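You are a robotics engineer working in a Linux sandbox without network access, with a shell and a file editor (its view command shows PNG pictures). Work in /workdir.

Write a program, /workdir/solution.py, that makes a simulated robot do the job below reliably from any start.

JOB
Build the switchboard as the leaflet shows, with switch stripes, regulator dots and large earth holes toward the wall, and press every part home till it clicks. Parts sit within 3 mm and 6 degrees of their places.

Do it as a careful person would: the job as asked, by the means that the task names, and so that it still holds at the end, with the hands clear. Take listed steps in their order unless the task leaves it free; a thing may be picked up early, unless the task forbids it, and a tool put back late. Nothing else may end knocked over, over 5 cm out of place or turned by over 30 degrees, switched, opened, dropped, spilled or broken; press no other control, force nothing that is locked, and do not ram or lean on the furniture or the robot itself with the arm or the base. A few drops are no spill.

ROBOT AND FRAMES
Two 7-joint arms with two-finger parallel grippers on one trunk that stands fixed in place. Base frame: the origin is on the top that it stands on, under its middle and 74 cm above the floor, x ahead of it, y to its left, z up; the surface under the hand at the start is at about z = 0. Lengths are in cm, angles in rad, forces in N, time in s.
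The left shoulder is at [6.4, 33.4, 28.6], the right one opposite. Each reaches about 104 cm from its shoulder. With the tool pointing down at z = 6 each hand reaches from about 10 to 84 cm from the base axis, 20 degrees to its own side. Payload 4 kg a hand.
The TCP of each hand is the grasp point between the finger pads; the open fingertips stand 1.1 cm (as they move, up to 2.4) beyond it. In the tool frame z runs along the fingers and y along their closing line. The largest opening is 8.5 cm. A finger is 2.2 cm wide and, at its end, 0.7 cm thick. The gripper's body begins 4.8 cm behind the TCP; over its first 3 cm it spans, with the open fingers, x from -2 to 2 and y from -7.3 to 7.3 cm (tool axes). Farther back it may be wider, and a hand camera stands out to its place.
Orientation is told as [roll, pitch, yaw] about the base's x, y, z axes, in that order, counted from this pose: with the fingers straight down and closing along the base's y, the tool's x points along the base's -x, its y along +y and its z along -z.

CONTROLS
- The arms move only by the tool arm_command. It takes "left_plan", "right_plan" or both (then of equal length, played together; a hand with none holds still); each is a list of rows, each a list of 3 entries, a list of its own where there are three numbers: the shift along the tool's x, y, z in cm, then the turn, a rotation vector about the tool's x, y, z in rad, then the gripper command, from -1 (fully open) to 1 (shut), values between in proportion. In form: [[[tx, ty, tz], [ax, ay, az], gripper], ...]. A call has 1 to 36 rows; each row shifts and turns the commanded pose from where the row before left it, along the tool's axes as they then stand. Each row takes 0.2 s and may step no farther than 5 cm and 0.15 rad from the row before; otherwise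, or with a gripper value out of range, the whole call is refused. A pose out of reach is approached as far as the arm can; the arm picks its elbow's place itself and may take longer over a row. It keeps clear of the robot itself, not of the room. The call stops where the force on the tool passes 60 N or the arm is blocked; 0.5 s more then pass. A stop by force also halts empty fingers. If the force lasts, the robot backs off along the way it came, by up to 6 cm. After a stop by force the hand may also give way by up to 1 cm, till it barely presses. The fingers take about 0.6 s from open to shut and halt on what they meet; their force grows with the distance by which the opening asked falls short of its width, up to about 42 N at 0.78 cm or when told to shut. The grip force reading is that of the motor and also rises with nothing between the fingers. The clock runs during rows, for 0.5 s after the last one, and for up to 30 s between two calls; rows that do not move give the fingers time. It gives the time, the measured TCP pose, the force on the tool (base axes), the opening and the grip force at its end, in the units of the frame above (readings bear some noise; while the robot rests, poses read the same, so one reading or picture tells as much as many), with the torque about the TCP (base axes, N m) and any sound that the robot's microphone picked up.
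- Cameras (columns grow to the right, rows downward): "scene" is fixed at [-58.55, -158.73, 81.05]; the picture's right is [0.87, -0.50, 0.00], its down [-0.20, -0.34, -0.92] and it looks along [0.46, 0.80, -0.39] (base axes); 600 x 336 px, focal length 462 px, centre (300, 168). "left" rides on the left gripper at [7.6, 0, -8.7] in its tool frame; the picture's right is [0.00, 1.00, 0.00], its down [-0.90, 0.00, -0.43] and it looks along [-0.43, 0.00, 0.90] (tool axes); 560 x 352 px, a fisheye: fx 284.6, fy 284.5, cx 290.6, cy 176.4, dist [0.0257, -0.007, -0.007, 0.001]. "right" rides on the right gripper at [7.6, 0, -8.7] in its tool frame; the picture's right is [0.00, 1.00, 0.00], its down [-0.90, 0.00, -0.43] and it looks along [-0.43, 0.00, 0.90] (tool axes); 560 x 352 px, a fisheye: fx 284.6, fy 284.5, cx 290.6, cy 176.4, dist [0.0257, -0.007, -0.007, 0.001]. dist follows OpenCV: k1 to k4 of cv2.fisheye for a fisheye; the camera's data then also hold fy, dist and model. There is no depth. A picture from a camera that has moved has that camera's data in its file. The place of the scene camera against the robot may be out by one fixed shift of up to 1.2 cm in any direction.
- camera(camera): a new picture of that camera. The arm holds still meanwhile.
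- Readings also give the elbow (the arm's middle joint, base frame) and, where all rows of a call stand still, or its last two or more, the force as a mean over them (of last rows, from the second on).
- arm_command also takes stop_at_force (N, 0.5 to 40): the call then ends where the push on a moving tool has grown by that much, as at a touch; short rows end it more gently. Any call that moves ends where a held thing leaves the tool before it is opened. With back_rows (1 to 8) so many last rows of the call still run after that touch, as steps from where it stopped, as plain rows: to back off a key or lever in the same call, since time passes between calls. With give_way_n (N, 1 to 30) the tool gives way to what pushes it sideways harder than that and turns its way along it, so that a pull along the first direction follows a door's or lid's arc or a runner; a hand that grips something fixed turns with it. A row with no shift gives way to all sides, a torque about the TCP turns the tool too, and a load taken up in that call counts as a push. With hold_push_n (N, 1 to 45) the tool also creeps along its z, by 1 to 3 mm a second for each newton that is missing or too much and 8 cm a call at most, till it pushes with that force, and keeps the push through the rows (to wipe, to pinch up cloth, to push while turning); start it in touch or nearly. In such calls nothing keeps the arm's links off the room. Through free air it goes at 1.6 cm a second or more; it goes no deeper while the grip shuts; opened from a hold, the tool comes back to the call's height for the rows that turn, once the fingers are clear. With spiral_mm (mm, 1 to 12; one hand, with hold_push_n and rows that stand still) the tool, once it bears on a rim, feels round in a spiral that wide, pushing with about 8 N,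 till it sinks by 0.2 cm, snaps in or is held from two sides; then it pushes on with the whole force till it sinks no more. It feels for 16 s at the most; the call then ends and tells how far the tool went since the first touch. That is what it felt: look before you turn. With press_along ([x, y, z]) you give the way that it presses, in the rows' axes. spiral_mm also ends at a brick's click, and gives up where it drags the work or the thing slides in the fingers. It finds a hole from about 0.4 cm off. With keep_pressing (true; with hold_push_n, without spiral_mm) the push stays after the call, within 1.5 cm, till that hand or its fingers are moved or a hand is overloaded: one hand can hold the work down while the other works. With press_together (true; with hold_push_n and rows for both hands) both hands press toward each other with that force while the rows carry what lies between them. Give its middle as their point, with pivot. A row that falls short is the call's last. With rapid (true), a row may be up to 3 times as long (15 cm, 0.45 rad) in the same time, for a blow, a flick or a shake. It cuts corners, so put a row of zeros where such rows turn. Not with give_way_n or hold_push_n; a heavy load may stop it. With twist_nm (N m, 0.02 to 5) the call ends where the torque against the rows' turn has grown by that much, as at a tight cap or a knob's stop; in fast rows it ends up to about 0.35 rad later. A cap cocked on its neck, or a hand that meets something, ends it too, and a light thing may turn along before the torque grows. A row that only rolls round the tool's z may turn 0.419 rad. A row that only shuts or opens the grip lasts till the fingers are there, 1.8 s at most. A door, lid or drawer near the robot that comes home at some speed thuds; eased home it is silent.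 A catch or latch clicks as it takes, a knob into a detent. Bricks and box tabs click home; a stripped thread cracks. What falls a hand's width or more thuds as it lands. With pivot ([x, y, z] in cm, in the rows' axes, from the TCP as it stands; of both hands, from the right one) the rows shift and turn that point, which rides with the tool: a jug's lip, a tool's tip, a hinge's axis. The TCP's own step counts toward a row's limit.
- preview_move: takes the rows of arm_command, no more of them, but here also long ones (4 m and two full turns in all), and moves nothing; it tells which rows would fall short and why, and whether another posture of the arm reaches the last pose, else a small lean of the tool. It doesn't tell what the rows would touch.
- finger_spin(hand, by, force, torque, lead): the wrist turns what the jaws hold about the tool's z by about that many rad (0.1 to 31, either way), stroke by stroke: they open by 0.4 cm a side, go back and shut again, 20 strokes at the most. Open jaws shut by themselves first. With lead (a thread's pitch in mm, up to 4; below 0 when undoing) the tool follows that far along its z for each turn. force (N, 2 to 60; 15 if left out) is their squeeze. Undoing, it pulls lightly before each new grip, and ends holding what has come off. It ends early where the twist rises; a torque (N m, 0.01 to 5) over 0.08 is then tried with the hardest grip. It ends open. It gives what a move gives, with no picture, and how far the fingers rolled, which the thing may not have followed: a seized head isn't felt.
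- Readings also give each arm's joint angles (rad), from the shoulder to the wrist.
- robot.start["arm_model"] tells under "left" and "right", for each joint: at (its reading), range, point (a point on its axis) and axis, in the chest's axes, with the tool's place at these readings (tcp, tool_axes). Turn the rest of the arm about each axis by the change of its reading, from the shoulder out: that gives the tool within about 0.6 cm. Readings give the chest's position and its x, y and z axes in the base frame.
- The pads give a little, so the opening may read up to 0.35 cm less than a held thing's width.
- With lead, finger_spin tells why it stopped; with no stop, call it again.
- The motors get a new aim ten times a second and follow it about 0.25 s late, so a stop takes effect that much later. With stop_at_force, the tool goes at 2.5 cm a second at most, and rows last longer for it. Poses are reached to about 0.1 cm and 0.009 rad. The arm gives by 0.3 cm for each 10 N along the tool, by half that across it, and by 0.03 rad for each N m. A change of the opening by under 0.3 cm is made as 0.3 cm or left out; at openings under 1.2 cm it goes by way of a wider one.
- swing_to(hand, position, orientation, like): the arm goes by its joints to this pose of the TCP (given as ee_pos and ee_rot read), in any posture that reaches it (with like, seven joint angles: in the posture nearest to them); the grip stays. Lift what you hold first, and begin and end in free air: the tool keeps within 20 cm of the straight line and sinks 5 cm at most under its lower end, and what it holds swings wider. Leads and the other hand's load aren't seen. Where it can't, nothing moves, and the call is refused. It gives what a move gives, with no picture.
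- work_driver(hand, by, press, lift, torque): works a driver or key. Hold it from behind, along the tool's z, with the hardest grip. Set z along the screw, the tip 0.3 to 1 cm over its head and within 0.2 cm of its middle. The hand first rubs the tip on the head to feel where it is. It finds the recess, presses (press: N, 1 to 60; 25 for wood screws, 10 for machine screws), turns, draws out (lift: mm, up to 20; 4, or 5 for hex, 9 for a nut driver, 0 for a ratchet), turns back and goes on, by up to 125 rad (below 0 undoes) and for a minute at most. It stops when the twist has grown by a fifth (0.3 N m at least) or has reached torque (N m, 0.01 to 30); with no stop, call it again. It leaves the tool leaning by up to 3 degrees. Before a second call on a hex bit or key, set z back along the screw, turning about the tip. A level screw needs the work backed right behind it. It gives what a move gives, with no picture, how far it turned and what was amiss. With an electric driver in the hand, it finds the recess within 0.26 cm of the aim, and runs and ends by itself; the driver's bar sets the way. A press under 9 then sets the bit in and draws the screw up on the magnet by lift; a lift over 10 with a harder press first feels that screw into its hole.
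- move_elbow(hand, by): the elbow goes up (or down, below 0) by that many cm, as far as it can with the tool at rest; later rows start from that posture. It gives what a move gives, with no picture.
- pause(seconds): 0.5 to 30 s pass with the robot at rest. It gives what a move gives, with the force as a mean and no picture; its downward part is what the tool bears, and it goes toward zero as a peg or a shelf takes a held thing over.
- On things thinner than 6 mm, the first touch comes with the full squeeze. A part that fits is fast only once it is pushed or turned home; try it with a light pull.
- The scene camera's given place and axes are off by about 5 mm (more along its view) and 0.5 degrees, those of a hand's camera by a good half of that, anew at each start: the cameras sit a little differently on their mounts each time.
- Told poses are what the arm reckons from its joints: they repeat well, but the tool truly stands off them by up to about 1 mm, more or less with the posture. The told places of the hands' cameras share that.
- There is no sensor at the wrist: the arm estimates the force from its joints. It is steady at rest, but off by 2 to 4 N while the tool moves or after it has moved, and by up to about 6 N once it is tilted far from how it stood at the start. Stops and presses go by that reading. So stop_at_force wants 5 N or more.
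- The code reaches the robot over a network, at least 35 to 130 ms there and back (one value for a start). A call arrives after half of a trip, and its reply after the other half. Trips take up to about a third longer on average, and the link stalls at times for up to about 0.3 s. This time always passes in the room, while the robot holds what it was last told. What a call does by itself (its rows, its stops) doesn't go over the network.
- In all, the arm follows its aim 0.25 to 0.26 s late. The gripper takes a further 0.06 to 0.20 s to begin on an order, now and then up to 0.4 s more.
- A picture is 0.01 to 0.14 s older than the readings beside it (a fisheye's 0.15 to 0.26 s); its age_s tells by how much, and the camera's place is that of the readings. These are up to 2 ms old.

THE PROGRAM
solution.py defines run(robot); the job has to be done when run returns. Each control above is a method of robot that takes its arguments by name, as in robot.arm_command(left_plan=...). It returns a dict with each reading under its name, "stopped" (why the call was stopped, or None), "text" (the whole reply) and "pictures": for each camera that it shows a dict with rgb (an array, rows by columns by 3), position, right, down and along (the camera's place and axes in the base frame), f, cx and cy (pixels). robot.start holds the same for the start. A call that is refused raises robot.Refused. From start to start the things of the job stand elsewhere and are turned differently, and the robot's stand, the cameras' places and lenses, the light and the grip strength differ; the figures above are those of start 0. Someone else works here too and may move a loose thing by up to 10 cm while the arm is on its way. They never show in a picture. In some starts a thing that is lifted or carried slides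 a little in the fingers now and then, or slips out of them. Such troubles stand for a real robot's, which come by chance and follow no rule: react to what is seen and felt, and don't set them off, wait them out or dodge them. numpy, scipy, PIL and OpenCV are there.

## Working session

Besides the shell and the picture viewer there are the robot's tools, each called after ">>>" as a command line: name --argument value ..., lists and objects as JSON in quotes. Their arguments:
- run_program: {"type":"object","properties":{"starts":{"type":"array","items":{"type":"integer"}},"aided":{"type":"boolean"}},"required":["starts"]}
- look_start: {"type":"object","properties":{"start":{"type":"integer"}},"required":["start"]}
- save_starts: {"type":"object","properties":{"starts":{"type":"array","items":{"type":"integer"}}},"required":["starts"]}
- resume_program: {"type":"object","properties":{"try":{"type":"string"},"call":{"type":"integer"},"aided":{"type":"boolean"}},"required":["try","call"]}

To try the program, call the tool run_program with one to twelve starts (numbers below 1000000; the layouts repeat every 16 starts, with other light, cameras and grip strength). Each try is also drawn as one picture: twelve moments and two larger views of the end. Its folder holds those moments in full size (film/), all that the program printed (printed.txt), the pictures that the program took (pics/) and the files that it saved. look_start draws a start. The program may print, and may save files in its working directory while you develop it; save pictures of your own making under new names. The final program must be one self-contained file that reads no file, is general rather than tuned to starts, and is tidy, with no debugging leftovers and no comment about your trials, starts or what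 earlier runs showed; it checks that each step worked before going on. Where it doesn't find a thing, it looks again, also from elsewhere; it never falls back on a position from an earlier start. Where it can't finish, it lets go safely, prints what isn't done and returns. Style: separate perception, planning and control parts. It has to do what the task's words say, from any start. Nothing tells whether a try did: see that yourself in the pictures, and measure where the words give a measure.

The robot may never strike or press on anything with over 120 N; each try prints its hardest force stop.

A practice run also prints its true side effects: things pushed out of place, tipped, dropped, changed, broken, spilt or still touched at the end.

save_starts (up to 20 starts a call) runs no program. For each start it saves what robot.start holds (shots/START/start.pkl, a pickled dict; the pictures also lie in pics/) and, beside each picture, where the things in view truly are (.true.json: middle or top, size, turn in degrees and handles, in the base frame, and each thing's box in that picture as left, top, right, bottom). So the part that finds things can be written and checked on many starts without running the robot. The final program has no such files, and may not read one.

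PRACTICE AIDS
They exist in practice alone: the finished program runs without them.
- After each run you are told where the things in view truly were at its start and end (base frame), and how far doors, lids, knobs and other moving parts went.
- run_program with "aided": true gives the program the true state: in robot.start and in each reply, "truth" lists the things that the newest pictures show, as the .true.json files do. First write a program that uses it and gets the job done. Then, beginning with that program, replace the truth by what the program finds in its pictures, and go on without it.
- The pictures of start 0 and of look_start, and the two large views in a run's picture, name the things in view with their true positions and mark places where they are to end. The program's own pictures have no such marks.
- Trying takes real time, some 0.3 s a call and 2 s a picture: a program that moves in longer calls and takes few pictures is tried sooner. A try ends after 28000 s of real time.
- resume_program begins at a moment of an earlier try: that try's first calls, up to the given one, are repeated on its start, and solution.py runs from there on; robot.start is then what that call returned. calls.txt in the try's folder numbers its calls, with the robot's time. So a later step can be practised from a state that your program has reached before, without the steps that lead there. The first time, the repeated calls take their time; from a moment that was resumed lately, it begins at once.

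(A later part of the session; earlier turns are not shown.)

```bash
cd /workdir; cat src/f_scene.py
```

```text
# ======================================================================================
# Perception: the scene
# ======================================================================================

def best_placement(evidence, plane, yaws, weights):
    """Slides a pattern over evidence on a level grid; gives its best pose and score.

    weights(u, v) gives the pattern, for each layer of evidence, at these distances from its middle.
    """
    step = plane[1, 0, 0] - plane[0, 0, 0]
    steps = np.arange(-int(17 / step), int(17 / step) + 1) * step
    x, y = np.meshgrid(steps, steps, indexing="ij")
    results = []
    for yaw in yaws:
        patterns = weights(np.abs(x * np.cos(yaw) + y * np.sin(yaw)), np.abs(y * np.cos(yaw) - x * np.sin(yaw)))
        scores = sum(cv2.filter2D(layer.astype(np.float32), -1, pattern.astype(np.float32), borderType=cv2.BORDER_CONSTANT)
                     for layer, pattern in zip(evidence, patterns))
        results.append((scores.max(), flat_pose(*plane.reshape(-1, 3)[scores.argmax()], yaw)))
    return max(results, key=lambda result: result[0])[::-1]


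def level_grid(centre, reach, step):
    steps = np.arange(-reach, reach + step / 2, step)
    return (grid(steps, steps, [0]) + centre).reshape(len(steps), len(steps), 3)


def share(region):
    return region / region.sum()


def against_table(picture):
    """Colour features, the table's typical ones, and how little each pixel looks like the table."""
    features = colour_features(cv2.GaussianBlur(picture.rgb, (0, 0), 0.6))
    green = greenness(features)
    return features, np.median(features[green > np.percentile(green, 80)], 0), ramp(green, 0.13, 0.05)


def find_board(pictures, near=None):
    """The board, up to half a turn, as a grey plate with two darker rows; with the strength of the evidence."""
    if near is None:
        plane, yaws = level_grid([45, 0, BOARD_TOP], 75, 0.5), np.radians(np.arange(0, 180, 4))
    else:
        plane, yaws = level_grid(near[:3, 3], 18, 0.2), yaw_of(near) + np.radians(np.arange(-7, 8))
    blur = 2.5 / (plane[1, 0, 0] - plane[0, 0, 0])
    plate, shade = np.zeros((2,) + plane.shape[:2])
    for picture in pictures:
        features, table, foreign = against_table(picture)
        off = features - table
        pixels = picture.project(plane)
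        seen = picture.shows(pixels)
        grey = seen * sample(foreign * ramp(off[..., 0], 0.55, 0.3) * ramp(off[..., 1] - off[..., 2], 0.4, 0.2), pixels)
        brightness = sample(features[..., 0], pixels)
        mean = cv2.GaussianBlur(brightness * grey, (0, 0), blur) / (cv2.GaussianBlur(grey, (0, 0), blur) + 1e-3)
        plate += (2 * grey - 1) * seen
        shade += np.clip(brightness - mean, -0.4, 0.4) * grey

    def weights(u, v):
        top, rows = (u < 10.9) & (v < 7.7), (u < 9.1) & (np.abs(v - ROW) < 2.05)
        around = (u < 14) & (v < 11) & ((u > 11.4) | (v > 8.2))
        return share(top) - 0.5 * share(around), 3 * (share(top & ~rows) - share(rows))

    return best_placement([plate, shade], plane, yaws, weights)


def facing_wall(board, pictures):
    """Turns the board's frame so that y points to the side where the leaflet hides the table."""
    def bare(side):
        points = place(board, grid(np.arange(-14, 15, 2), side * np.arange(23, 36, 2), [-BOARD_TOP]))
        return np.max([picture.shows(picture.project(points)) * (1 - sample(against_table(picture)[2], picture.project(points)))
                       for picture in pictures], 0).mean()

    return board if bare(-1) > bare(1) else board @ flat_pose(0, 0, 0, np.pi)


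def leaflet_evidence(picture, ground, stands):
    """For each stand (u, v, yaw) of the leaflet, how well its white rim shows there against the table."""
    features, table, foreign = against_table(picture)
    white = foreign * ramp(features[..., 0] - table[0], 0.1, 0.4) * ramp(features[..., 2], -0.35, -0.2)
    white = ((white - 0.5) * picture.usable).astype(np.float32)
    across, up, scores = np.linspace(-20, 20, 9), np.linspace(1, 24, 6), np.zeros(len(stands))
    for inset in (0.35, -0.35, 1.0, -1.0, -2.5):
        half = LEAFLET_WIDTH / 2 - inset
        rim = np.concatenate([grid(across, [inset], [0]), grid([-half, half], up, [0])]) @ turn(X * LEAFLET_LEAN).T
        rim[:, 2] = np.maximum(rim[:, 2], 0)
        flat = (rim[:, 0] + 1j * rim[:, 1]) * np.exp(1j * stands[:, 2:]) + stands[:, :1] + 1j * stands[:, 1:2]
        points = place(ground, np.stack(np.broadcast_arrays(flat.real, flat.imag, rim[:, 2]), -1))
        scores += sample(white, picture.project(points)).sum(1) * (1.5 if inset > 0 else -1)
    return scores


def find_cover(picture, height):
    """The cover as a bright frame with two windows, refined by its edges; None if it is not in the picture."""
    plane = level_grid([*picture.eye[:2], height + 0.7], 45, 0.5)
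    features, table, foreign = against_table(picture)
    pixels = picture.project(plane)
    bright = sample(foreign * ramp(features[..., 0] - table[0], 0.15, 0.45), pixels)

    def weights(u, v):
        outline, windows = (u < 11.4) & (v < 8.2), (u < 9.3) & (np.abs(v - ROW) < 2.35)
        return [share(outline & ~windows) - 0.6 * share(windows) - 0.4 * share((u < 13.4) & (v < 10.2) & ~outline)]

    rough, score = best_placement([(bright - 0.5) * picture.shows(pixels)], plane, np.radians(np.arange(0, 180, 5)), weights)
    return track_cover(picture, shifted(rough, -0.7 * Z)) if score > 0.45 else None


def track_cover(picture, rough):
    """The cover near a rough pose, lying level on the battens or on the table; None if it does not show so."""
    shape, height = COVER.shape, BATTEN * (rough[2, 3] > BATTEN / 2)
    at, freedom = flat_pose(*rough[:2, 3], height, yaw_of(rough)), [0.7, 0.7, 0.02, 0.002, 0.002, 0.06]
    at = refine([picture.close_up(at[:3, 3], 16, 7)], shape, at, np.eye(3), freedom, (6, 4, 3, 2))
    view = picture.close_up(at[:3, 3], 16)
    at = refine([view], shape, at, np.eye(3), freedom)
    if agreement(view, shape, at) < 0.6 or picture.shows(picture.project(place(at, shape.corners))).mean() < 0.3:
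        return None
    return Sighting({COVER: at}, {COVER: 0.0}, float(np.linalg.norm(picture.eye - at[:3, 3])))


@dataclass(eq=False)
class Part:
    """A loose part as it is believed to be."""
    kind: Kind
    pose: np.ndarray
    doubts: dict = field(default_factory=dict)
    poses: dict = field(default_factory=dict)
    distance: float = np.inf
    age: int = 99         # pictures taken since it was last measured from close by
    misses: int = 0       # close views in a row that did not bear it out
    stray: bool = False   # it lies on or against something, in any pose
    failed: list = field(default_factory=list)   # tool poses at which taking it went wrong
    identity: object = field(default_factory=object)

    @staticmethod
    def seen_as(sighting):
        part = Part(None, None)
        part.update(sighting)
        return part

    @property
    def centre(self):
        return place(self.pose, self.kind.shape.centre)

    @property
    def box(self):
        return self.kind.shape.box(self.pose)

    @property
    def upright(self):
        return self.pose[2, 2] > 0.97

    def update(self, sighting):
        weight = min(1.0, (20 / sighting.distance) ** 2)
        self.doubts = {kind: 0.4 * self.doubts.get(kind, 0) + weight * doubt for kind, doubt in sighting.doubts.items()}
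        self.poses, self.distance, self.misses = sighting.poses, sighting.distance, 0
        self.age = 0 if sighting.distance < 35 else 99
        self.become(min(self.doubts, key=self.doubts.get))

    def become(self, kind):
        self.kind, self.pose = kind, self.poses.get(kind, self.pose)

    def doubt(self, kind):
        """How unlikely it is of this kind. The looks count less while its face is not up."""
        return (self.doubts.get(kind, 1e4) - min(self.doubts.values())) * (1 if self.upright else 0.25)


class Scene:
    """All that the pictures have told about the table and what is on it."""
    STEP = 0.5

    def __init__(self, board):
        self.board = board
        self.boards = {side: board for side in SIDES}   # the board as each arm has measured it
        self.parts, self.seated, self.clutter = [], [], []
        self.losses = []    # places where a part has gone missing and has not been sought yet
        self.puzzles = []   # places of things that could not be made out
        self.battens = None
        self.ground = shifted(board, -board[2, 3] * Z)
        self.u, self.v = np.arange(-75, 75, self.STEP), np.arange(-50, 55, self.STEP)
        self.cells = place(self.ground, grid(self.u, self.v, [0])).reshape(len(self.u), len(self.v), 3)
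        self.bare, self.bare_from_afar = np.zeros((2,) + self.cells.shape[:2], bool)
        self.covered = np.zeros(self.bare.shape, int)
        self.unsearched = np.zeros(self.bare.shape)
        self.search_again(board[:3, 3], 40)
        self.stands = grid(np.arange(-18, 18.1, 0.5), np.arange(15, 28.1, 0.5), np.radians(np.arange(-12, 13, 2)))
        self.stand_scores = np.zeros(len(self.stands))
        self.leaflet = self.wall = None

    def spare(self, kind):
        """How many more parts of this kind seem to lie about than are still needed."""
        needed = sum(seat.kind is kind and seat not in self.seated for seat in SEATS)
        return sum(part.kind is kind for part in self.parts) - needed

    def missing(self):
        return [kind for kind in SMALL_KINDS + [COVER] if self.spare(kind) < 0]

    def sort_out(self):
        """Names the parts so that they fit both their looks and the list of what is still needed."""
        wanted = [seat.kind for seat in SEATS if seat not in self.seated]
        costs = [[part.doubt(kind) for kind in wanted] + [5.0] * len(self.parts) for part in self.parts]
        for row, column in zip(*linear_sum_assignment(costs or [[]])):
            part = self.parts[row]
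            part.become(wanted[column] if column < len(wanted) else min(part.doubts, key=part.doubts.get))

    # ---- what stands in the way

    def fixtures(self):
        top = -self.board[2, 3]
        return [Box.between(self.board, (-11.4, -8.2, top), (11.4, 8.2, 0)),
                Box.between(self.board, (-14.2, -10.4, top), (14.2, 10.4, top + 1.3)),
                Box.between(self.board, (4.3, 8, top), (6.8, 11, top + 4.2))]

    def seated_boxes(self):
        return [seat.kind.shape.box(seat.pose(self.board)) for seat in self.seated]

    def obstacles(self, without=None):
        boxes = [self.leaflet, self.wall, *self.fixtures(), *self.seated_boxes(), *self.clutter]
        boxes += [part.box for part in self.parts if without is None or part.identity is not without.identity]
        on_battens = without is not None and without.kind is COVER
        return boxes + ([] if self.battens is None or on_battens else [self.battens])

    def note_leaflet(self, picture):
        distance = np.linalg.norm(picture.eye - place(self.ground, (0, 25, 10)))
        self.stand_scores += leaflet_evidence(picture, self.ground, self.stands) * min(1, 45 / distance) ** 2
        u, v, yaw = self.stands[self.stand_scores.argmax()]
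        sheet = self.ground @ flat_pose(u, v, 0, yaw) @ pose(axes=turn(X * LEAFLET_LEAN))
        half = LEAFLET_WIDTH / 2 + 0.7
        self.leaflet = Box.between(sheet, (-half, 0, -14), (half, LEAFLET_HEIGHT + 1.5, 0.7))

    def place_wall(self):
        """Puts the wall right behind the farthest bare table that has been seen."""
        wide = ndimage.binary_opening(self.bare | self.bare_from_afar, np.ones((9, 9)))
        wall = max(self.v[wide.any(0)].max(initial=0) - 2, 36)
        self.wall = Box.between(self.ground, (-300, wall, -50), (300, wall + 100, 250))

    def place_clutter(self):
        """Boxes around whatever else was seen to stand on the table."""
        unknown = (self.covered > 0) & ~self.bare & (np.abs(self.u) < 70)[:, None] & (np.abs(self.v) < 38)
        labels, count = ndimage.label(ndimage.binary_opening(unknown, np.ones((4, 4))))
        self.clutter = []
        for index, region in enumerate(ndimage.find_objects(labels), 1):
            points = self.cells[region][labels[region] == index][:, :2].astype(np.float32)
            (x, y), (width, length), angle = cv2.minAreaRect(points)
            box = Box(flat_pose(x, y, 2.5, np.radians(angle)), np.array([width / 2 + 0.7, length / 2 + 0.7, 2.5]))
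            if 9 < max(width, length) < 30 and all(box.distance(part.centre) > 2 for part in self.parts):
                self.clutter.append(box)

    def room(self, without):
        """Points of the table, and the distance from each to anything that is not known to be bare table."""
        bare = ndimage.binary_closing(self.bare, np.ones((3, 3)))
        points = self.cells[::4, ::4].reshape(-1, 3)
        room = ndimage.distance_transform_edt(np.pad(bare, 1))[1:-1:4, 1:-1:4].ravel() * self.STEP
        inland = np.all([self.over_table(points + shift) for shift in grid([-5, 5], [-5, 5], [0])], 0)
        return points, inland * np.min([room, *[box.distance(points + Z) for box in self.obstacles(without)]], 0)

    def over_table(self, points):
        u, v, _ = place(inverse(self.ground), points).T
        return (np.abs(u) < 68) & (np.abs(v) < 37) & (self.leaflet.distance(points * [1, 1, 0] + Z) > 0)

    # ---- looking

    def search_again(self, centre, spread):
        distance = np.linalg.norm((self.cells - centre)[..., :2], axis=-1)
        on_table = (np.abs(self.u) < 60)[:, None] & (np.abs(self.v) < 36)
        self.unsearched = np.maximum(self.unsearched, on_table / (1 + (distance / spread) ** 2))

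    def note_loss(self, point):
        self.search_again(point, 10)
        self.losses.append(np.array([*point[:2], 2.0]))

    def haunts(self, loss):
        """Where a part that was lost here may lie: close by, or on the board or the cover if they are near."""
        tops = [self.board[:3, 3]] + ([] if self.battens is None else [self.battens.frame[:3, 3]])
        tops = sorted((top for top in tops if apart(top, loss) < 40), key=lambda top: apart(top, loss))
        return tops if tops and apart(tops[0], loss) < 9 else [loss] + tops

    def chief_puzzles(self):
        """The few places where something unknown was seen most often."""
        places = []
        for point in sorted(self.puzzles, key=lambda point: -sum(apart(point, other) < 3 for other in self.puzzles)):
            places += [point] * all(apart(point, other) > 10 for other in places)
        return places[:4]

    def unsearched_cells(self):
        """Some cells where a part might still lie, and the square cm that each stands for."""
        cells, weights = self.cells[::5, ::5].reshape(-1, 3), self.unsearched[::5, ::5].ravel()
        free = np.min([box.distance(cells + 0.5 * Z) for box in [self.leaflet, *self.fixtures()]], 0) > 1.5
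        return cells[free & (weights > 0)], weights[free & (weights > 0)] * (5 * self.STEP) ** 2

    @staticmethod
    def searchable(picture, cells):
        """Whether a part on each cell would show whole and large enough in the picture."""
        offset = picture.eye - cells
        near = (np.linalg.norm(offset, axis=-1) < 53) & (unit(offset)[..., 2] > 0.6)
        pixels = picture.project(cells)
        return near & np.all([picture.shows(pixels + shift) for shift in grid([-13, 13], [-13, 13])], 0)

    def note_from_afar(self, picture):
        green = (against_table(picture)[2] < 0.5).astype(np.uint8)
        self.bare_from_afar |= sample(green, picture.project(self.cells), cv2.INTER_NEAREST) > 0
        self.place_wall()
        self.note_leaflet(picture)

    def note(self, picture):
        """Brings the table's map and the loose parts up to date with a hand camera's picture."""
        table = table_colours(picture)
        foreign = cv2.GaussianBlur(gains(picture, table).max(-1), (0, 0), 1) > 2
        for part in self.parts:
            part.age += 1
        self.note_cover(picture)
        for part in sorted(self.parts, key=lambda part: np.linalg.norm(part.centre - picture.eye)):
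            if part.stray:
                self.recheck_stray(part, picture)
            elif part.kind is not COVER:
                self.recheck(part, picture, table, foreign)
        unexplained = self.discover(picture, table, foreign)
        self.sort_out()
        self.note_table(picture, foreign)
        for point in unexplained:
            if sum(apart(point, other) < 2 for other in self.puzzles) < 3:
                near = np.linalg.norm((self.cells - point)[..., :2], axis=-1) < 3
                self.unsearched[near] = 1
        self.puzzles += unexplained

    def note_table(self, picture, foreign):
        def on_cells(image):
            return sample(image.astype(np.uint8), pixels, cv2.INTER_NEAREST) > 0

        pixels, clear = picture.project(self.cells), self.masked(picture, [self.leaflet, *self.fixtures()])
        green = greenness(colour_features(cv2.GaussianBlur(picture.rgb, (0, 0), 1))) > 0.09
        self.bare |= on_cells(green & ~foreign & (clear.usable > 0)) & (unit(picture.eye - self.cells)[..., 2] > 0.35)
        searched = self.searchable(clear, self.cells)
        self.covered += searched & on_cells(foreign & (self.without(picture).usable > 0))
        self.unsearched *= np.where(searched, 0, np.where(self.searchable(picture, self.cells), 0.5, 1))
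        self.place_wall()
        self.place_clutter()

    @staticmethod
    def masked(picture, boxes, keep=None):
        """The picture with the robot and these boxes masked, but where the box to keep stands before them."""
        def paint(boxes, balls, margin):
            for box in boxes:
                picture.paint_box(mask, box, 0, margin * (2 if box.half.max() > 5 else 1))
            for ball in balls:
                picture.paint_ball(mask, ball, 0)

        mask, boxes = np.ones_like(picture.usable), boxes + MAST_BOXES
        paint(boxes, picture.robot, 0.2)
        if keep is not None:
            picture.paint_box(mask, keep, 1, 0.2)
            corners = keep.corners(-0.25)
            paint([box for box in boxes if box.hides(corners, picture.eye).any()],
                  [ball for ball in picture.robot if line_distance(ball[:3], corners, picture.eye).min() < ball[3] - 0.5],
                  0.05)
        return replace(picture, usable=picture.usable & mask)

    def without(self, picture, keep=None):
        """The picture with all known things masked, but for the part to keep."""
        boxes = [box for box in self.obstacles(keep) if not any(box is other for other in [self.wall, *self.clutter])]
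        return self.masked(picture, boxes, keep and keep.box)

    def screened(self, picture):
        """The picture with the board's housing and base as things that may hide a part."""
        return replace(picture, screens=[Box(box.frame, box.half - 0.2) for box in self.fixtures()[:2]])

    def note_strays(self, pictures, centre):
        """Adds the missing parts that these pictures of one place show, however they lie."""
        while True:
            covers = [part for part in self.parts if part.kind is COVER]
            things = [(COVER.shape, part.pose) for part in covers] + [(STAND, self.board), (BOARD, self.board)]
            things += [(seat.kind.shape, seat.pose(self.board)) for seat in self.seated]
            others = [self.leaflet, self.fixtures()[2]] + [part.box for part in self.parts if part not in covers]
            views = [self.screened(self.masked(picture, others)) for picture in pictures]
            finds = [(*find, kind) for kind in self.missing() if (find := locate_stray(views, things, kind, centre))]
            if not finds:
                return
            at, _, kind = max(finds, key=lambda find: find[1])
            self.parts.append(Part(kind, at, {kind: 0.0}, stray=True))

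    def recheck_stray(self, part, picture):
        shape = part.kind.shape
        if np.linalg.norm(part.centre - picture.eye) < 30 and picture.shows(picture.project(part.centre)[None])[0]:
            view = self.screened(picture).close_up(part.centre, shape.radius + 1.5)
            if agreement(view, shape, part.pose) > 0.6 * shape.least_fit:
                part.age = part.misses = 0
            else:
                self.miss(part)

    def note_cover(self, picture):
        cover = next((part for part in self.parts if part.kind is COVER), None)
        if cover is None and self.spare(COVER) < 0:
            sighting = find_cover(picture, BATTEN) or (self.battens and find_cover(picture, 0))
            if sighting:
                self.parts.append(Part.seen_as(sighting))
                below = shifted(sighting.poses[COVER], -BATTEN * Z)
                self.battens = self.battens or Box.between(below, (-9.5, -8.8, 0), (9.5, 8.8, BATTEN))
        elif cover is not None and not cover.stray:
            distance = np.linalg.norm(cover.centre - picture.eye)
            in_view = picture.shows(picture.project(place(cover.pose, COVER.shape.corners))).mean() > 0.45
            if in_view and distance < min(1.2 * cover.distance + 8, 60):
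                sighting = track_cover(picture, cover.pose) or find_cover(picture, BATTEN) or find_cover(picture, 0)
                if sighting:
                    cover.update(sighting)
                elif distance < 30:
                    self.lose(cover)

    def lose(self, part):
        self.parts.remove(part)
        self.note_loss(part.centre)

    def miss(self, part):
        part.misses += 1
        if part.misses >= 4:
            self.lose(part)

    def recognise(self, picture, table, point, keep=None):
        """What lies on the table at this point, as a sighting, or None."""
        guesses = rough_poses(self.without(picture, keep), table, point)
        if not guesses:
            return None
        guess = Part(*guesses[0]) if keep is None else replace(keep, kind=guesses[0][0], pose=guesses[0][1])
        return identify(self.without(picture, guess), table, guesses)

    def recheck(self, part, picture, table, foreign):
        """Drops a part that is gone from its place, and measures it anew where this picture shows it well."""
        distance = np.linalg.norm(part.centre - picture.eye)
        steep = unit(picture.eye - part.centre)[2] > 0.5
        if distance > 55 or not steep or not picture.shows(picture.project(part.centre)[None])[0]:
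            return
        alone = self.without(picture, part)
        if alone.shows(picture.project(part.box.corners() * 0.8 + part.centre * 0.2)).mean() < 0.7:
            return
        if foreign[(picture.labels(part.kind.shape, part.pose) > 0) & (alone.usable > 0)].mean() < 0.2:
            self.lose(part)
        elif distance < max(0.85 * part.distance, 24):
            sighting = identify(alone, table, [(part.kind, part.pose)])
            sighting = sighting or self.recognise(picture, table, part.centre, part)
            if sighting:
                part.update(sighting)
            else:
                part.distance = np.inf
                if distance < 30:
                    self.miss(part)

    def discover(self, picture, table, foreign):
        """Adds the parts that were not known yet; gives the places of things that it cannot make out."""
        unexplained = []
        for _ in range(3):
            free = self.without(picture)
            blobs = cv2.morphologyEx(foreign.astype(np.uint8) & free.usable, cv2.MORPH_OPEN, np.ones((3, 3)))
            _, _, stats, centres = cv2.connectedComponentsWithStats(blobs)
            found = False
            for area, point in zip(stats[1:, cv2.CC_STAT_AREA], picture.on_plane(centres[1:], 1.2)):
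                distance = np.linalg.norm(point - picture.eye)
                u, v, _ = place(inverse(self.ground), point)
                if (distance > 55 or picture.eye[2] < 0.55 * distance or not 1.3 < area * (distance / picture.focal[0]) ** 2 < 70
                        or abs(u) > 62 or abs(v) > 39 or any(apart(point, other) < 1.5 for other in unexplained)):
                    continue
                sighting = self.recognise(picture, table, point)
                if sighting:
                    part = Part.seen_as(sighting)
                    self.parts = [other for other in self.parts if apart(other.centre, part.centre) > 1.8] + [part]
                    found = True
                elif free.shows(picture.project(point + grid([-1.5, 1.5], [-1.5, 1.5], [0]))).all():
                    unexplained.append(point)
            if not found:
                break
        return unexplained
```

```bash
cd /workdir; cat src/g_space.py src/h_plan.py
```

```text
# ======================================================================================
# Planning: room to move
# ======================================================================================

HOVER = 7.0
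AMPLE = 4.0
TUCKED = np.array([[0, -0.05, 0, 1.25, 0, 1.9, 0], [0, -0.3, 0, 1.25, 0, 1.9, 0]])


def carried(tools, balls):
    """Balls that ride with the tool, for each tool pose."""
    centres = balls[:, :3] @ np.swapaxes(tools[..., :3, :3], -1, -2) + tools[..., None, :3, 3]
    return np.concatenate([centres, np.broadcast_to(balls[:, 3:], centres.shape[:-1] + (1,))], -1)


def lowest(balls):
    return (balls[..., 2] - balls[..., 3]).min(-1)


def cheapest_path(costs, true_cost):
    """The steps from node 0 to node 1, or None. The hopeful costs are corrected as steps come into question."""
    checked = set()
    while len(checked) < 800:
        total, before = dijkstra(costs, indices=0, return_predecessors=True)
        if not np.isfinite(total[1]):
            break
        steps = [(before[1], 1)]
        while steps[0][0] != 0:
            steps.insert(0, (before[steps[0][0]], steps[0][0]))
        if checked.issuperset(steps):
            return steps
        for a, b in set(steps) - checked:
            costs[a, b] = costs[b, a] = true_cost(a, b)
            checked |= {(a, b), (b, a)}
    return None


@dataclass
class Station:
    """A tool pose that an arm can come down to, with the posture from which it does so."""
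    side: str
    tool: np.ndarray
    hover: np.ndarray
    joints: np.ndarray
    cost: float
    index: int


class Space:
    """The room that one arm has among boxes and balls."""

    def __init__(self, side, kinematics, boxes, *balls):
        self.side, self.kinematics, self.balls = side, kinematics, np.concatenate([MAST_BALLS, *balls])
        self.boxes = [(box, box.corners().min(0), box.corners().max(0)) for box in MAST_BOXES + boxes]

    def gap(self, balls, own_column=False):
        """For each set of balls its distance from the things in the room, up to AMPLE."""
        centres, radii = balls[..., :3].reshape(-1, 3), balls[..., 3].reshape(-1)
        gaps = np.full(len(radii), AMPLE)
        bottoms, reach = centres[:, 2] - radii, AMPLE + radii.max(initial=0)
        low, high = centres.min(0, initial=np.inf) - reach, centres.max(0, initial=-np.inf) + reach
        for box, box_low, box_high in self.boxes:
            if (box_low < high).all() and (box_high > low).all():
                near = np.flatnonzero(bottoms < box_high[2] + AMPLE)
                gaps[near] = np.minimum(gaps[near], box.distance(centres[near]) - radii[near])
        others = np.concatenate([self.balls, self.kinematics.column]) if own_column else self.balls
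        others = others[((others[:, :3] + others[:, 3:] > low) & (others[:, :3] - others[:, 3:] < high)).all(1)]
        if len(others):
            gaps = np.minimum(gaps, (cdist(centres, others[:, :3]) - others[:, 3]).min(1) - radii - 0.7)
        return gaps.reshape(balls.shape[:-1]).min(-1)

    def arm_gap(self, joints, hand):
        """The gap around the links, and between the upper arm and the hand."""
        elbow, wrist, tool = self.kinematics.forward(joints)
        balls = carried(tool, hand)
        own = line_distance(balls[..., :3], self.kinematics.shoulder, elbow[..., None, :]) - balls[..., 3]
        return np.minimum(self.gap(self.kinematics.links(elbow, wrist)), own.min(-1) - LINK_RADIUS) - 1

    def clearance(self, joints, hand):
        balls = carried(self.kinematics.forward(joints)[2], hand)
        return np.minimum.reduce([self.gap(balls, True), lowest(balls), self.arm_gap(joints, hand)])

    def stations(self, tools, hand, start, extra=0.0, away=HOVER * Z):
        """The tool poses that can be reached in a straight line from this far away, cheapest first."""
        hovers = shifted(tools, away)
        (joints, cost), (above, cost_above) = self.kinematics.postures(tools), self.kinematics.postures(hovers)
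        cost = np.where(np.abs(above - joints).max(-1) < 0.7, np.maximum(cost, cost_above), np.inf)
        wrists = tools[:, :3, 3] - self.kinematics.hand_length * tools[:, :3, 2]
        across = ramp(wrists[:, 0], 20, 0) * ramp(wrists[:, 1] * np.sign(self.kinematics.shoulder[1]), 20, 5)
        cost = 3 * cost + swing_time(start, above) + (extra + 25 * across)[:, None]
        rows = np.flatnonzero(np.isfinite(cost).any(1) & (lowest(carried(tools, hand)) > 0.15))
        way = np.stack([tools[rows] + share * (hovers - tools)[rows] for share in (0, 0.25, 0.55, 1)])
        gaps = self.gap(carried(way, hand), True).min(0)
        rows, gaps = rows[gaps > 0.15], gaps[gaps > 0.15]
        choices = np.argsort(cost[rows], 1)[:, :4]
        pairs = rows[:, None], choices
        arm_gaps = self.arm_gap(np.stack([joints[pairs], above[pairs]]), hand).min(0)
        cost = cost[pairs] + np.where(arm_gaps > 0.15, 12 * ramp(arm_gaps, 2.5, 0), np.inf)
        cost += (30 * ramp(gaps, 1.0, 0) + 6 * ramp(gaps, 3, 0))[:, None]
        found = [Station(self.side, tools[row], hovers[row], above[row, choice[costs.argmin()]], costs.min(), row)
                 for row, choice, costs in zip(rows, choices, cost) if np.isfinite(costs.min())]
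        return sorted(found, key=lambda station: station.cost)

    def nearest_postures(self, tools, like):
        joints, cost = self.kinematics.postures(tools)
        distance = np.abs(joints - like[:, None]).sum(-1) + 0.2 * cost
        return joints[np.arange(len(tools)), distance.argmin(1)][np.isfinite(distance.min(1))]

    def detours(self, start, goal):
        """Postures that may lead round what lies between two others."""
        share = np.linspace(0, 1, 5)[:, None]
        between = start + share * (goal - start)
        tools = self.kinematics.forward(between)[2]
        tools[:, :3, 3] = tools[0, :3, 3] + share * (tools[-1, :3, 3] - tools[0, :3, 3])
        inward = unit((self.kinematics.shoulder - tools[:, :3, 3]) * [1, 1, 0])
        shifts = [up * Z + back * inward for up, back in ((0, 0), (6, 0), (14, 0), (26, 0), (6, 12), (8, -12), (24, 14))]
        moved = [self.nearest_postures(shifted(tools, shift), between) for shift in shifts + [5 * Z + 14 * X]]
        tucked = [np.where([0, 1, 1, 1, 1, 1, 0], tuck * self.kinematics.signs, between) for tuck in TUCKED]
        swung = [end + np.outer([-0.6, -0.3, 0.3, 0.6], np.eye(7)[0]) for end in (start, goal)]
        postures = np.concatenate([*moved, *tucked, *swung])
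        postures = np.concatenate([postures, postures + np.random.normal(0, 0.25, postures.shape)])
        return np.clip(postures, self.kinematics.limits[0] + 0.1, self.kinematics.limits[1] - 0.1)

    def swing_cost(self, first, second, hand, surcharge, margin):
        """The cost of going straight by the joints; infinite where the arm would come too near to something."""
        count = int(np.abs(second - first) @ [70, 70, 40, 50, 25, 30, 10] / 3) + 3
        joints = np.linspace(first, second, count)
        points = self.kinematics.forward(joints)[2][:, :3, 3]
        way = np.r_[0, np.cumsum(np.linalg.norm(np.diff(points, axis=0), axis=1))]
        clearance = self.clearance(joints, hand)
        wanted = np.minimum(clearance[0] + 0.08 * way, clearance[-1] + 0.08 * (way[-1] - way)) - 0.3
        if (clearance < np.minimum(wanted, margin)).any():
            return np.inf
        return swing_time(first, second) + float(surcharge(points)[1:] @ np.diff(way))

    def route(self, start, goal, hand, surcharge):
        """Postures to swing through; surcharge(points) tells how unwelcome each place of the tool is."""
        if self.swing_cost(start, goal, hand, surcharge, 2.5) < swing_time(start, goal) + 2:
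            return self.short_swings(start, goal)
        for margin in (2.5, 2.0, 1.2, 0.8, 0.8):
            nodes = self.detours(start, goal)
            nodes = np.concatenate([[start, goal], nodes[self.clearance(nodes, hand) > margin]])
            path = cheapest_path(swing_time(nodes[:, None], nodes[None]),
                                 lambda a, b: self.swing_cost(nodes[a], nodes[b], hand, surcharge, margin))
            if path:
                return [joints for a, b in path for joints in self.short_swings(nodes[a], nodes[b])]
        raise Trouble("there is no clear way for the arm")

    def short_swings(self, first, second):
        """Divides a swing until the tool keeps near the straight line in each piece."""
        points = self.kinematics.forward(np.linspace(first, second, 21))[2][:, :3, 3]
        straying = line_distance(points, points[0], points[-1] + 1e-6).max()
        if straying < 14 and points[:, 2].min() > min(points[0, 2], points[-1, 2]) - 3:
            return [second]
        middle = (first + second) / 2
        return self.short_swings(first, middle) + self.short_swings(middle, second)


# ======================================================================================
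# Planning: grasps, moves and views
# ======================================================================================

BITE = 0.75
SIGHT_LINE = unit(np.array([-0.3, 0, 0.95]))
SEAT_CLEARANCE = 3.0
SEATING_TILTS = np.radians([0, 10, -10, 20, -20])
TURNING_TILTS = np.radians([0, 10, -10, 20, -20, 28, -28, 35, -35, -42, 45, 52, 58])
CHANGE_OF_ARM = 14.0
# Searches in their order: put-downs on the way, cramped grasps, and the cost at which an earlier find will do.
SEARCHES = [(0, False, 25), (0, True, 50), (1, False, 65), (1, True, 100), (2, False, 115), (2, True, 160)]


@dataclass
class Grasp:
    hold: np.ndarray    # the part's pose in the tool's frame
    meant: np.ndarray   # the same, as it was planned
    width: float
    opening: float
    cost: float

    def hand(self):
        return hand_balls(self.opening, self.width)

    def tool_for(self, target):
        """The tool's pose with the part at this target, or a little higher to keep the fingers off the table."""
        tool = target @ inverse(self.hold)
        return shifted(tool, np.clip(0.22 - lowest(carried(tool, self.hand())), 0, 0.6) * Z)


@dataclass
class Goal:
    """Where a held part goes next: to its seat, or else to the table."""
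    station: Station
    target: np.ndarray
    seating: bool
    cost: float


@dataclass
class Move:
    part: Part
    grasp: Grasp
    pick: Station
    goal: Goal

    @property
    def cost(self):
        return self.pick.cost + self.goal.cost


def manners_for(part, shallow, cramped):
    """Variants of a grasp: spare opening, least height of the fingertips, lean, shift along the pads, and cost.

    For cramped places the fingers may also open less, stay higher, lean to one side or take the part off its middle.
    """
    manners = [(1.3, 0, 0, 0, 0)] + [(0.7, 0, 0, 0, 18)] * cramped
    if shallow:
        return manners
    if part.stray:
        heights = np.maximum(place(part.pose, part.kind.grip_point)[2] + np.arange(-1.8, 2, 0.25), 0)
        manners = [(spare, height, 0, 0, cost) for spare, *_, cost in manners for height in np.unique(heights)]
    elif cramped and part.box.corners()[:, 2].max() > 2:
        manners += [(1.3, 1.25, 0, 0, 25), (0.7, 1.25, 0, 0, 40), (1.0, 0.8, 0.2, 0, 50), (1.0, 0.8, -0.2, 0, 50)]
    if cramped:
        manners += [(1.0, height, 0, shift, cost + 45) for spare, height, _, _, cost in manners if spare > 1
                    for shift in (-0.6, 0.6)]
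    return manners


def grasps_of(part, for_seating, cramped):
    """Ways to take a part as it lies, each as (grasp, tool pose, way back from it)."""
    kind, result = part.kind, []
    shallow = for_seating or kind is COVER
    if for_seating and kind is not COVER and (part.stray or not part.upright):
        return result
    manners = manners_for(part, shallow, cramped)
    frames = [part.pose @ alike for alike in kind.alike()] if for_seating or kind.symmetry == 0 else [part.pose]
    for at, axis in itertools.product(frames, [1] if shallow else [1, 2] if kind.symmetry == 0 else [1, 0, 2]):
        if abs(at[2, axis]) > (0.72 if part.stray else 0.2):
            continue
        slant = turn_between(Z, at[:3, 2]) if shallow else turn_between(at[:3, axis] * [1, 1, 0], at[:3, axis])
        slant = slant if part.stray else np.eye(3)
        closing, width = at[:3, axis] @ slant, kind.grip_width(axis)
        point = place(at, kind.shape.centre if axis == 2 else kind.grip_point)
        yaws = np.arctan2(closing[1], closing[0]) + np.array([0.5, -0.5]) * np.pi
        for yaw, tilt, manner in itertools.product(yaws, SEATING_TILTS if shallow else TURNING_TILTS, manners):
            spare, height, lean, shift, cost = manner
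            corner, ahead = 1.1 * abs(np.sin(tilt)), flat_pose(0, 0, 0, yaw)[:3, 0]
            depth = (BITE - corner) / np.cos(tilt) if shallow else 1.1
            lift = max(0, height + 0.25 - (point[2] - depth * np.cos(tilt) - corner))
            middle, back = pose(point, slant) @ pose(lift * Z + shift * ahead), pose((depth - fingertip(width)) * Z)
            hold = inverse(middle @ pose(axes=tool_axes(yaw, tilt)) @ back) @ at
            tool = middle @ pose(axes=turn(lean * ahead) @ tool_axes(yaw, tilt)) @ back
            if part.stray and not shallow:
                bite = -kind.block.distance(place(inverse(hold), fingertip(width) * Z))
                if bite < 0.3:
                    continue
                cost += 70 * ramp(bite, 1.0, 0.3)
            cost += 330 * abs(tilt) if shallow else 6 * abs(tilt) + 15 * (axis == 2) + 30 * (1 - slant[2, 2])
            cost += 40 * sum(gap < 1.5 and angle < 0.2 for gap, angle in (pose_gap(tool, bad) for bad in part.failed))
            grasp = Grasp(hold, hold, width, width + spare, cost)
            result.append((grasp, tool, HOVER * slant[:, 2]))
            if cramped and abs(tilt) > 0.3 and not part.stray:
                result.append((replace(grasp, cost=cost + 10), tool, -HOVER * tool[:3, 2]))
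    return result


def load_balls(kind, hold):
    """Points all over a held part, in the tool's frame."""
    low, high = kind.shape.low, kind.shape.high
    points = grid(*[np.linspace(a, b, 2 + int((b - a) / 4)) for a, b in zip(low, high)])
    return np.column_stack([place(hold, points), np.zeros(len(points))])


class Planner:
    """Chooses what the arms do; it moves nothing."""

    def __init__(self, scene, arms):
        self.scene, self.arms = scene, arms
        self.active = None
        self.parked = {side: self.parking(side) for side in SIDES}

    def space(self, side, without=None, as_now=False):
        """The room for one arm, with the other arm parked, or as it stands now."""
        other = next(arm for arm in self.arms.values() if arm.side != side)
        joints = other.joints if as_now else self.parked[other.side]
        return Space(side, self.arms[side].kinematics, self.scene.obstacles(without),
                     other.kinematics.balls(joints, other.opening))

    def parking(self, side):
        """A posture high over the arm's own base, turned away from the other arm."""
        kinematics = self.arms[side].kinematics
        postures = np.array([tuck + heading * np.eye(7)[0] for tuck in TUCKED for heading in np.linspace(-2, 2, 21)])
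        postures *= kinematics.signs
        space = Space(side, kinematics, self.scene.obstacles())
        clearance = space.clearance(postures, hand_balls(WIDEST, 0) + [0, 0, 0, 5])
        elbow, wrist, _ = kinematics.forward(postures)
        outward = np.sign(kinematics.shoulder[1]) * (elbow + 0.7 * wrist)[:, 1]
        return postures[np.argmax(10 * clearance + outward - 4 * np.abs(postures[:, 0]))]

    def route(self, side, goal, hand, loaded=False):
        def surcharge(points):
            return loaded * (0.5 * ~self.scene.over_table(points) + 0.006 * np.maximum(points[:, 2] - 16, 0))

        return self.space(side, as_now=True).route(self.arms[side].joints, goal, hand, surcharge)

    # ---- moving parts

    def next_move(self, parts, seat):
        """The first move of a good way to bring one of these parts to the seat, or None."""
        starts = {side: arm.joints for side, arm in self.arms.items()}
        best = None
        for (stops, cramped, good_enough), part in itertools.product(SEARCHES, parts):
            if best and best.cost < good_enough:
                break
            move = self.best_move(part, seat, stops, starts, self.active, cramped)
            best = move if move and (not best or move.cost < best.cost) else best
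        return best

    def picks(self, part, for_seating, cramped, starts, active):
        """Each (grasp, station) from which an arm can take the part, cheapest first."""
        grasps, found = grasps_of(part, for_seating, cramped), []
        for side, opening in itertools.product(starts, {entry[0].opening for entry in grasps}):
            group, tools, aways = zip(*[entry for entry in grasps if entry[0].opening == opening])
            space, aways = self.space(side, part), np.array(aways)
            lifted = carried(np.array([[pose(share * away) for share in (0.3, 0.6)] for away in aways]),
                             load_balls(part.kind, part.pose))
            dragging = (aways[:, 2] < HOVER - 0.01) & (space.gap(lifted).min(1) < 0.3) & (not part.stray)
            extra = np.where(dragging, np.inf, [grasp.cost + CHANGE_OF_ARM * (side != active) for grasp in group])
            stations = space.stations(np.array(tools), group[0].hand(), starts[side], extra, aways)
            found += [(group[station.index], station) for station in stations]
        return sorted(found, key=lambda entry: entry[1].cost)

    def best_move(self, part, seat, stops, starts, active, cramped=False):
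        """The best first move if the part is put down this many times on its way."""
        moves = []
        for grasp, pick in self.picks(part, stops == 0, cramped, starts, active):
            if len(moves) >= 4 - stops - (stops > 1) or any(pick.cost > move.cost for move in moves):
                break
            goal = self.best_goal(part, grasp, seat, stops, {**starts, pick.side: pick.joints}, pick.side)
            moves += [Move(part, grasp, pick, goal)] if goal else []
        return min(moves, key=lambda move: move.cost, default=None)

    def best_goal(self, part, grasp, seat, stops, starts, side):
        if stops == 0:
            return self.goal_at(side, part, grasp, seat.pose(self.scene.boards[side]), True, starts[side])
        goals = []
        for goal in self.table_goals(side, part, grasp, starts[side], upright=stops == 1)[:24 // stops ** 2]:
            there = replace(part, pose=goal.target, stray=False, failed=[])
            after = self.best_move(there, seat, stops - 1, {**starts, side: goal.station.joints}, side)
            goals += [replace(goal, cost=goal.cost + after.cost)] if after else []
            if len(goals) >= 7 - 3 * stops:
                break
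        return min(goals, key=lambda goal: goal.cost, default=None)

    def goal_at(self, side, part, grasp, target, seating, start):
        """The goal that brings the held part to this pose, or None."""
        lift = SEAT_CLEARANCE if seating else 0
        tool = shifted(grasp.tool_for(target), lift * Z)
        space = self.space(side, part)
        stations = space.stations(tool[None], grasp.hand(), start, away=(HOVER - lift) * Z)
        if stations and (seating or space.gap(load_balls(part.kind, target)) > 0.8):
            return Goal(stations[0], target, seating, stations[0].cost)
        return None

    def any_goal(self, side, part, grasp):
        """Some place for a held part that cannot go where it was meant to."""
        start = self.arms[side].joints
        goals = self.table_goals(side, part, grasp, start, True) or self.table_goals(side, part, grasp, start, False)
        goal = goals[0] if goals else self.goal_at(side, part, grasp, part.pose, False, start)
        if goal is None:
            raise Trouble(f"there is no room to set the {part.kind.name} down")
        return goal

    def table_goals(self, side, part, grasp, start, upright):
        """Places on the table where the held part can be stood, cheapest first."""
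        kind, goals = part.kind, []
        for rest in kind.rests[:1] if upright or kind is COVER else kind.rests[:5]:
            tool = grasp.tool_for(rest)
            if abs(tool[2, 1]) > 0.15 or not -0.76 < np.arctan2(tool[2, 0], -tool[2, 2]) < 1.07:
                continue
            spots, costs = self.free_spots(part, self.arms[side].kinematics.shoulder)
            yaws = np.linspace(0, 2 * np.pi, 12, endpoint=False)
            places = np.array([flat_pose(*spot, yaw) for spot in spots for yaw in yaws]).reshape(-1, 4, 4)
            extra = np.repeat(costs, len(yaws)) + (200 if kind is COVER else 20)
            stations = self.space(side, part).stations(places @ tool, grasp.hand(), start, extra)
            goals += [Goal(station, places[station.index] @ rest, False, station.cost) for station in stations]
        goals.sort(key=lambda goal: goal.cost)
        rank = [sum(apart(goal.target[:3, 3], other.target[:3, 3]) < 3 for other in goals[:index])
                for index, goal in enumerate(goals[:150])]
        return [goal for goal, count in zip(goals, rank) if count < 2]

    def free_spots(self, part, shoulder):
        """Some well spread points of bare table, and what each costs."""
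        points, room = self.scene.room(part)
        room = room - np.linalg.norm(part.kind.shape.high[:2])
        reach = np.linalg.norm((points - shoulder)[:, :2], axis=1)
        cost = 10 * ramp(room, 6, 1.5) + 0.08 * np.linalg.norm((points - part.centre)[:, :2], axis=1)
        cost += 0.1 * np.linalg.norm((points - self.scene.board[:3, 3])[:, :2], axis=1) + 10 * ramp(abs(reach - 48), 14, 30)
        cost[(room < 1.5) | (reach > 88) | (reach < 16)] = np.inf
        spots, costs = [], []
        while len(spots) < 18 and np.isfinite(cost.min(initial=np.inf)):
            spots.append(points[cost.argmin()])
            costs.append(cost.min())
            cost[np.linalg.norm(points - spots[-1], axis=1) < 7] = np.inf
        return spots, costs

    def press_station(self, seat):
        """The station from which the fingertips press the part home, and their pose once it is home."""
        kind, offers = seat.kind, []
        beside = sum(np.sign(other.column - seat.column) for other in self.scene.seated if other.row == seat.row
                     and abs(other.column - seat.column) < 1.6) * (kind.family == "narrow")
        quarters = [0, 2] if kind.family == "narrow" else range(4)
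        yaws, tilts = grid(np.array(quarters) * np.pi / 2, SEATING_TILTS).T
        for side, arm in self.arms.items():
            at = seat.pose(self.scene.boards[side])
            point = place(at, (-0.15 * beside, 0, kind.press_height))
            tools = np.array([pose(point, tool_axes(yaw_of(at) + yaw, tilt))
                              @ pose((1.1 * np.sign(tilt), 0, -fingertip(kind.press_opening)))
                              for yaw, tilt in zip(yaws, tilts)])
            extra = 150 * np.abs(tilts) + 3 * CHANGE_OF_ARM * (side != self.active)
            stations = self.space(side).stations(shifted(tools, SEAT_CLEARANCE * Z), hand_balls(WIDEST, 0), arm.joints,
                                                 extra, (HOVER - SEAT_CLEARANCE) * Z)
            offers += [(station, tools[station.index]) for station in stations]
        if not offers:
            raise Trouble(f"no hand can press the {kind.name}")
        return min(offers, key=lambda offer: offer[0].cost)

    # ---- looking

    def view_stations(self, side, eyes, yaws, tilts, rise=0.0):
        """Tool poses that put the camera at each of these points with each yaw and tilt, as far as possible."""
        arm = self.arms[side]
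        tools = np.array([pose(eye, tool_axes(yaw, tilt)) @ pose(-arm.camera[:3, 3])
                          for eye, yaw, tilt in zip(eyes, yaws, tilts)])
        hand = hand_balls(WIDEST, WIDEST) + [0, 0, 0, 2]
        return self.space(side).stations(tools, hand, arm.joints, CHANGE_OF_ARM * (side != self.active), rise * Z)

    def views_of(self, side, point, yaws, distances, rise=0.0):
        """Stations from which the camera looks at the point, just past the fingers."""
        yaws, tilts, distances = grid(yaws, np.radians([0, 20, -15, 45]), distances).T
        eyes = [point - distance * tool_axes(yaw, tilt) @ SIGHT_LINE
                for yaw, tilt, distance in zip(yaws, tilts, distances)]
        extra = 15 * np.abs(tilts) + distances
        stations = [replace(station, cost=station.cost + extra[station.index])
                    for station in self.view_stations(side, eyes, yaws, tilts, rise)]
        return sorted(stations, key=lambda station: station.cost)

    def any_views(self, point, yaws, distances):
        stations = [station for side in SIDES for station in self.views_of(side, point, yaws, distances)]
        return sorted(stations, key=lambda station: station.cost)

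    def board_views(self, side, yaw):
        """Stations that look at the board from about this side, both from their hover and from close by."""
        centre = self.scene.board[:3, 3]
        return (self.views_of(side, centre, [yaw], (15, 19), 9)
                or self.views_of(side, centre, [yaw - 0.6, yaw, yaw + 0.6], (17, 24, 34), 6))

    def best_survey(self, sides):
        """The station that shows most of the unsearched table for its cost, and how many square cm it shows."""
        cells, weights = self.scene.unsearched_cells()
        places = grid(np.arange(-50, 51, 12.5), np.arange(-36, 37, 12), [36, 46], np.arange(8) * np.pi / 4, [0.1, 0.5])
        offers = [(0.0, 0.0, None)]
        for side in sides:
            arm = self.arms[side]
            stations = self.view_stations(side, place(self.scene.ground, places[:, :3]), places[:, 3], places[:, 4])
            for station in stations[:400]:
                area = weights @ self.scene.searchable(replace(arm.blank, frame=station.tool @ arm.camera), cells)
                offers.append((area / (station.cost + 15), area, station))
        return max(offers, key=lambda offer: offer[0])[:0:-1]
```

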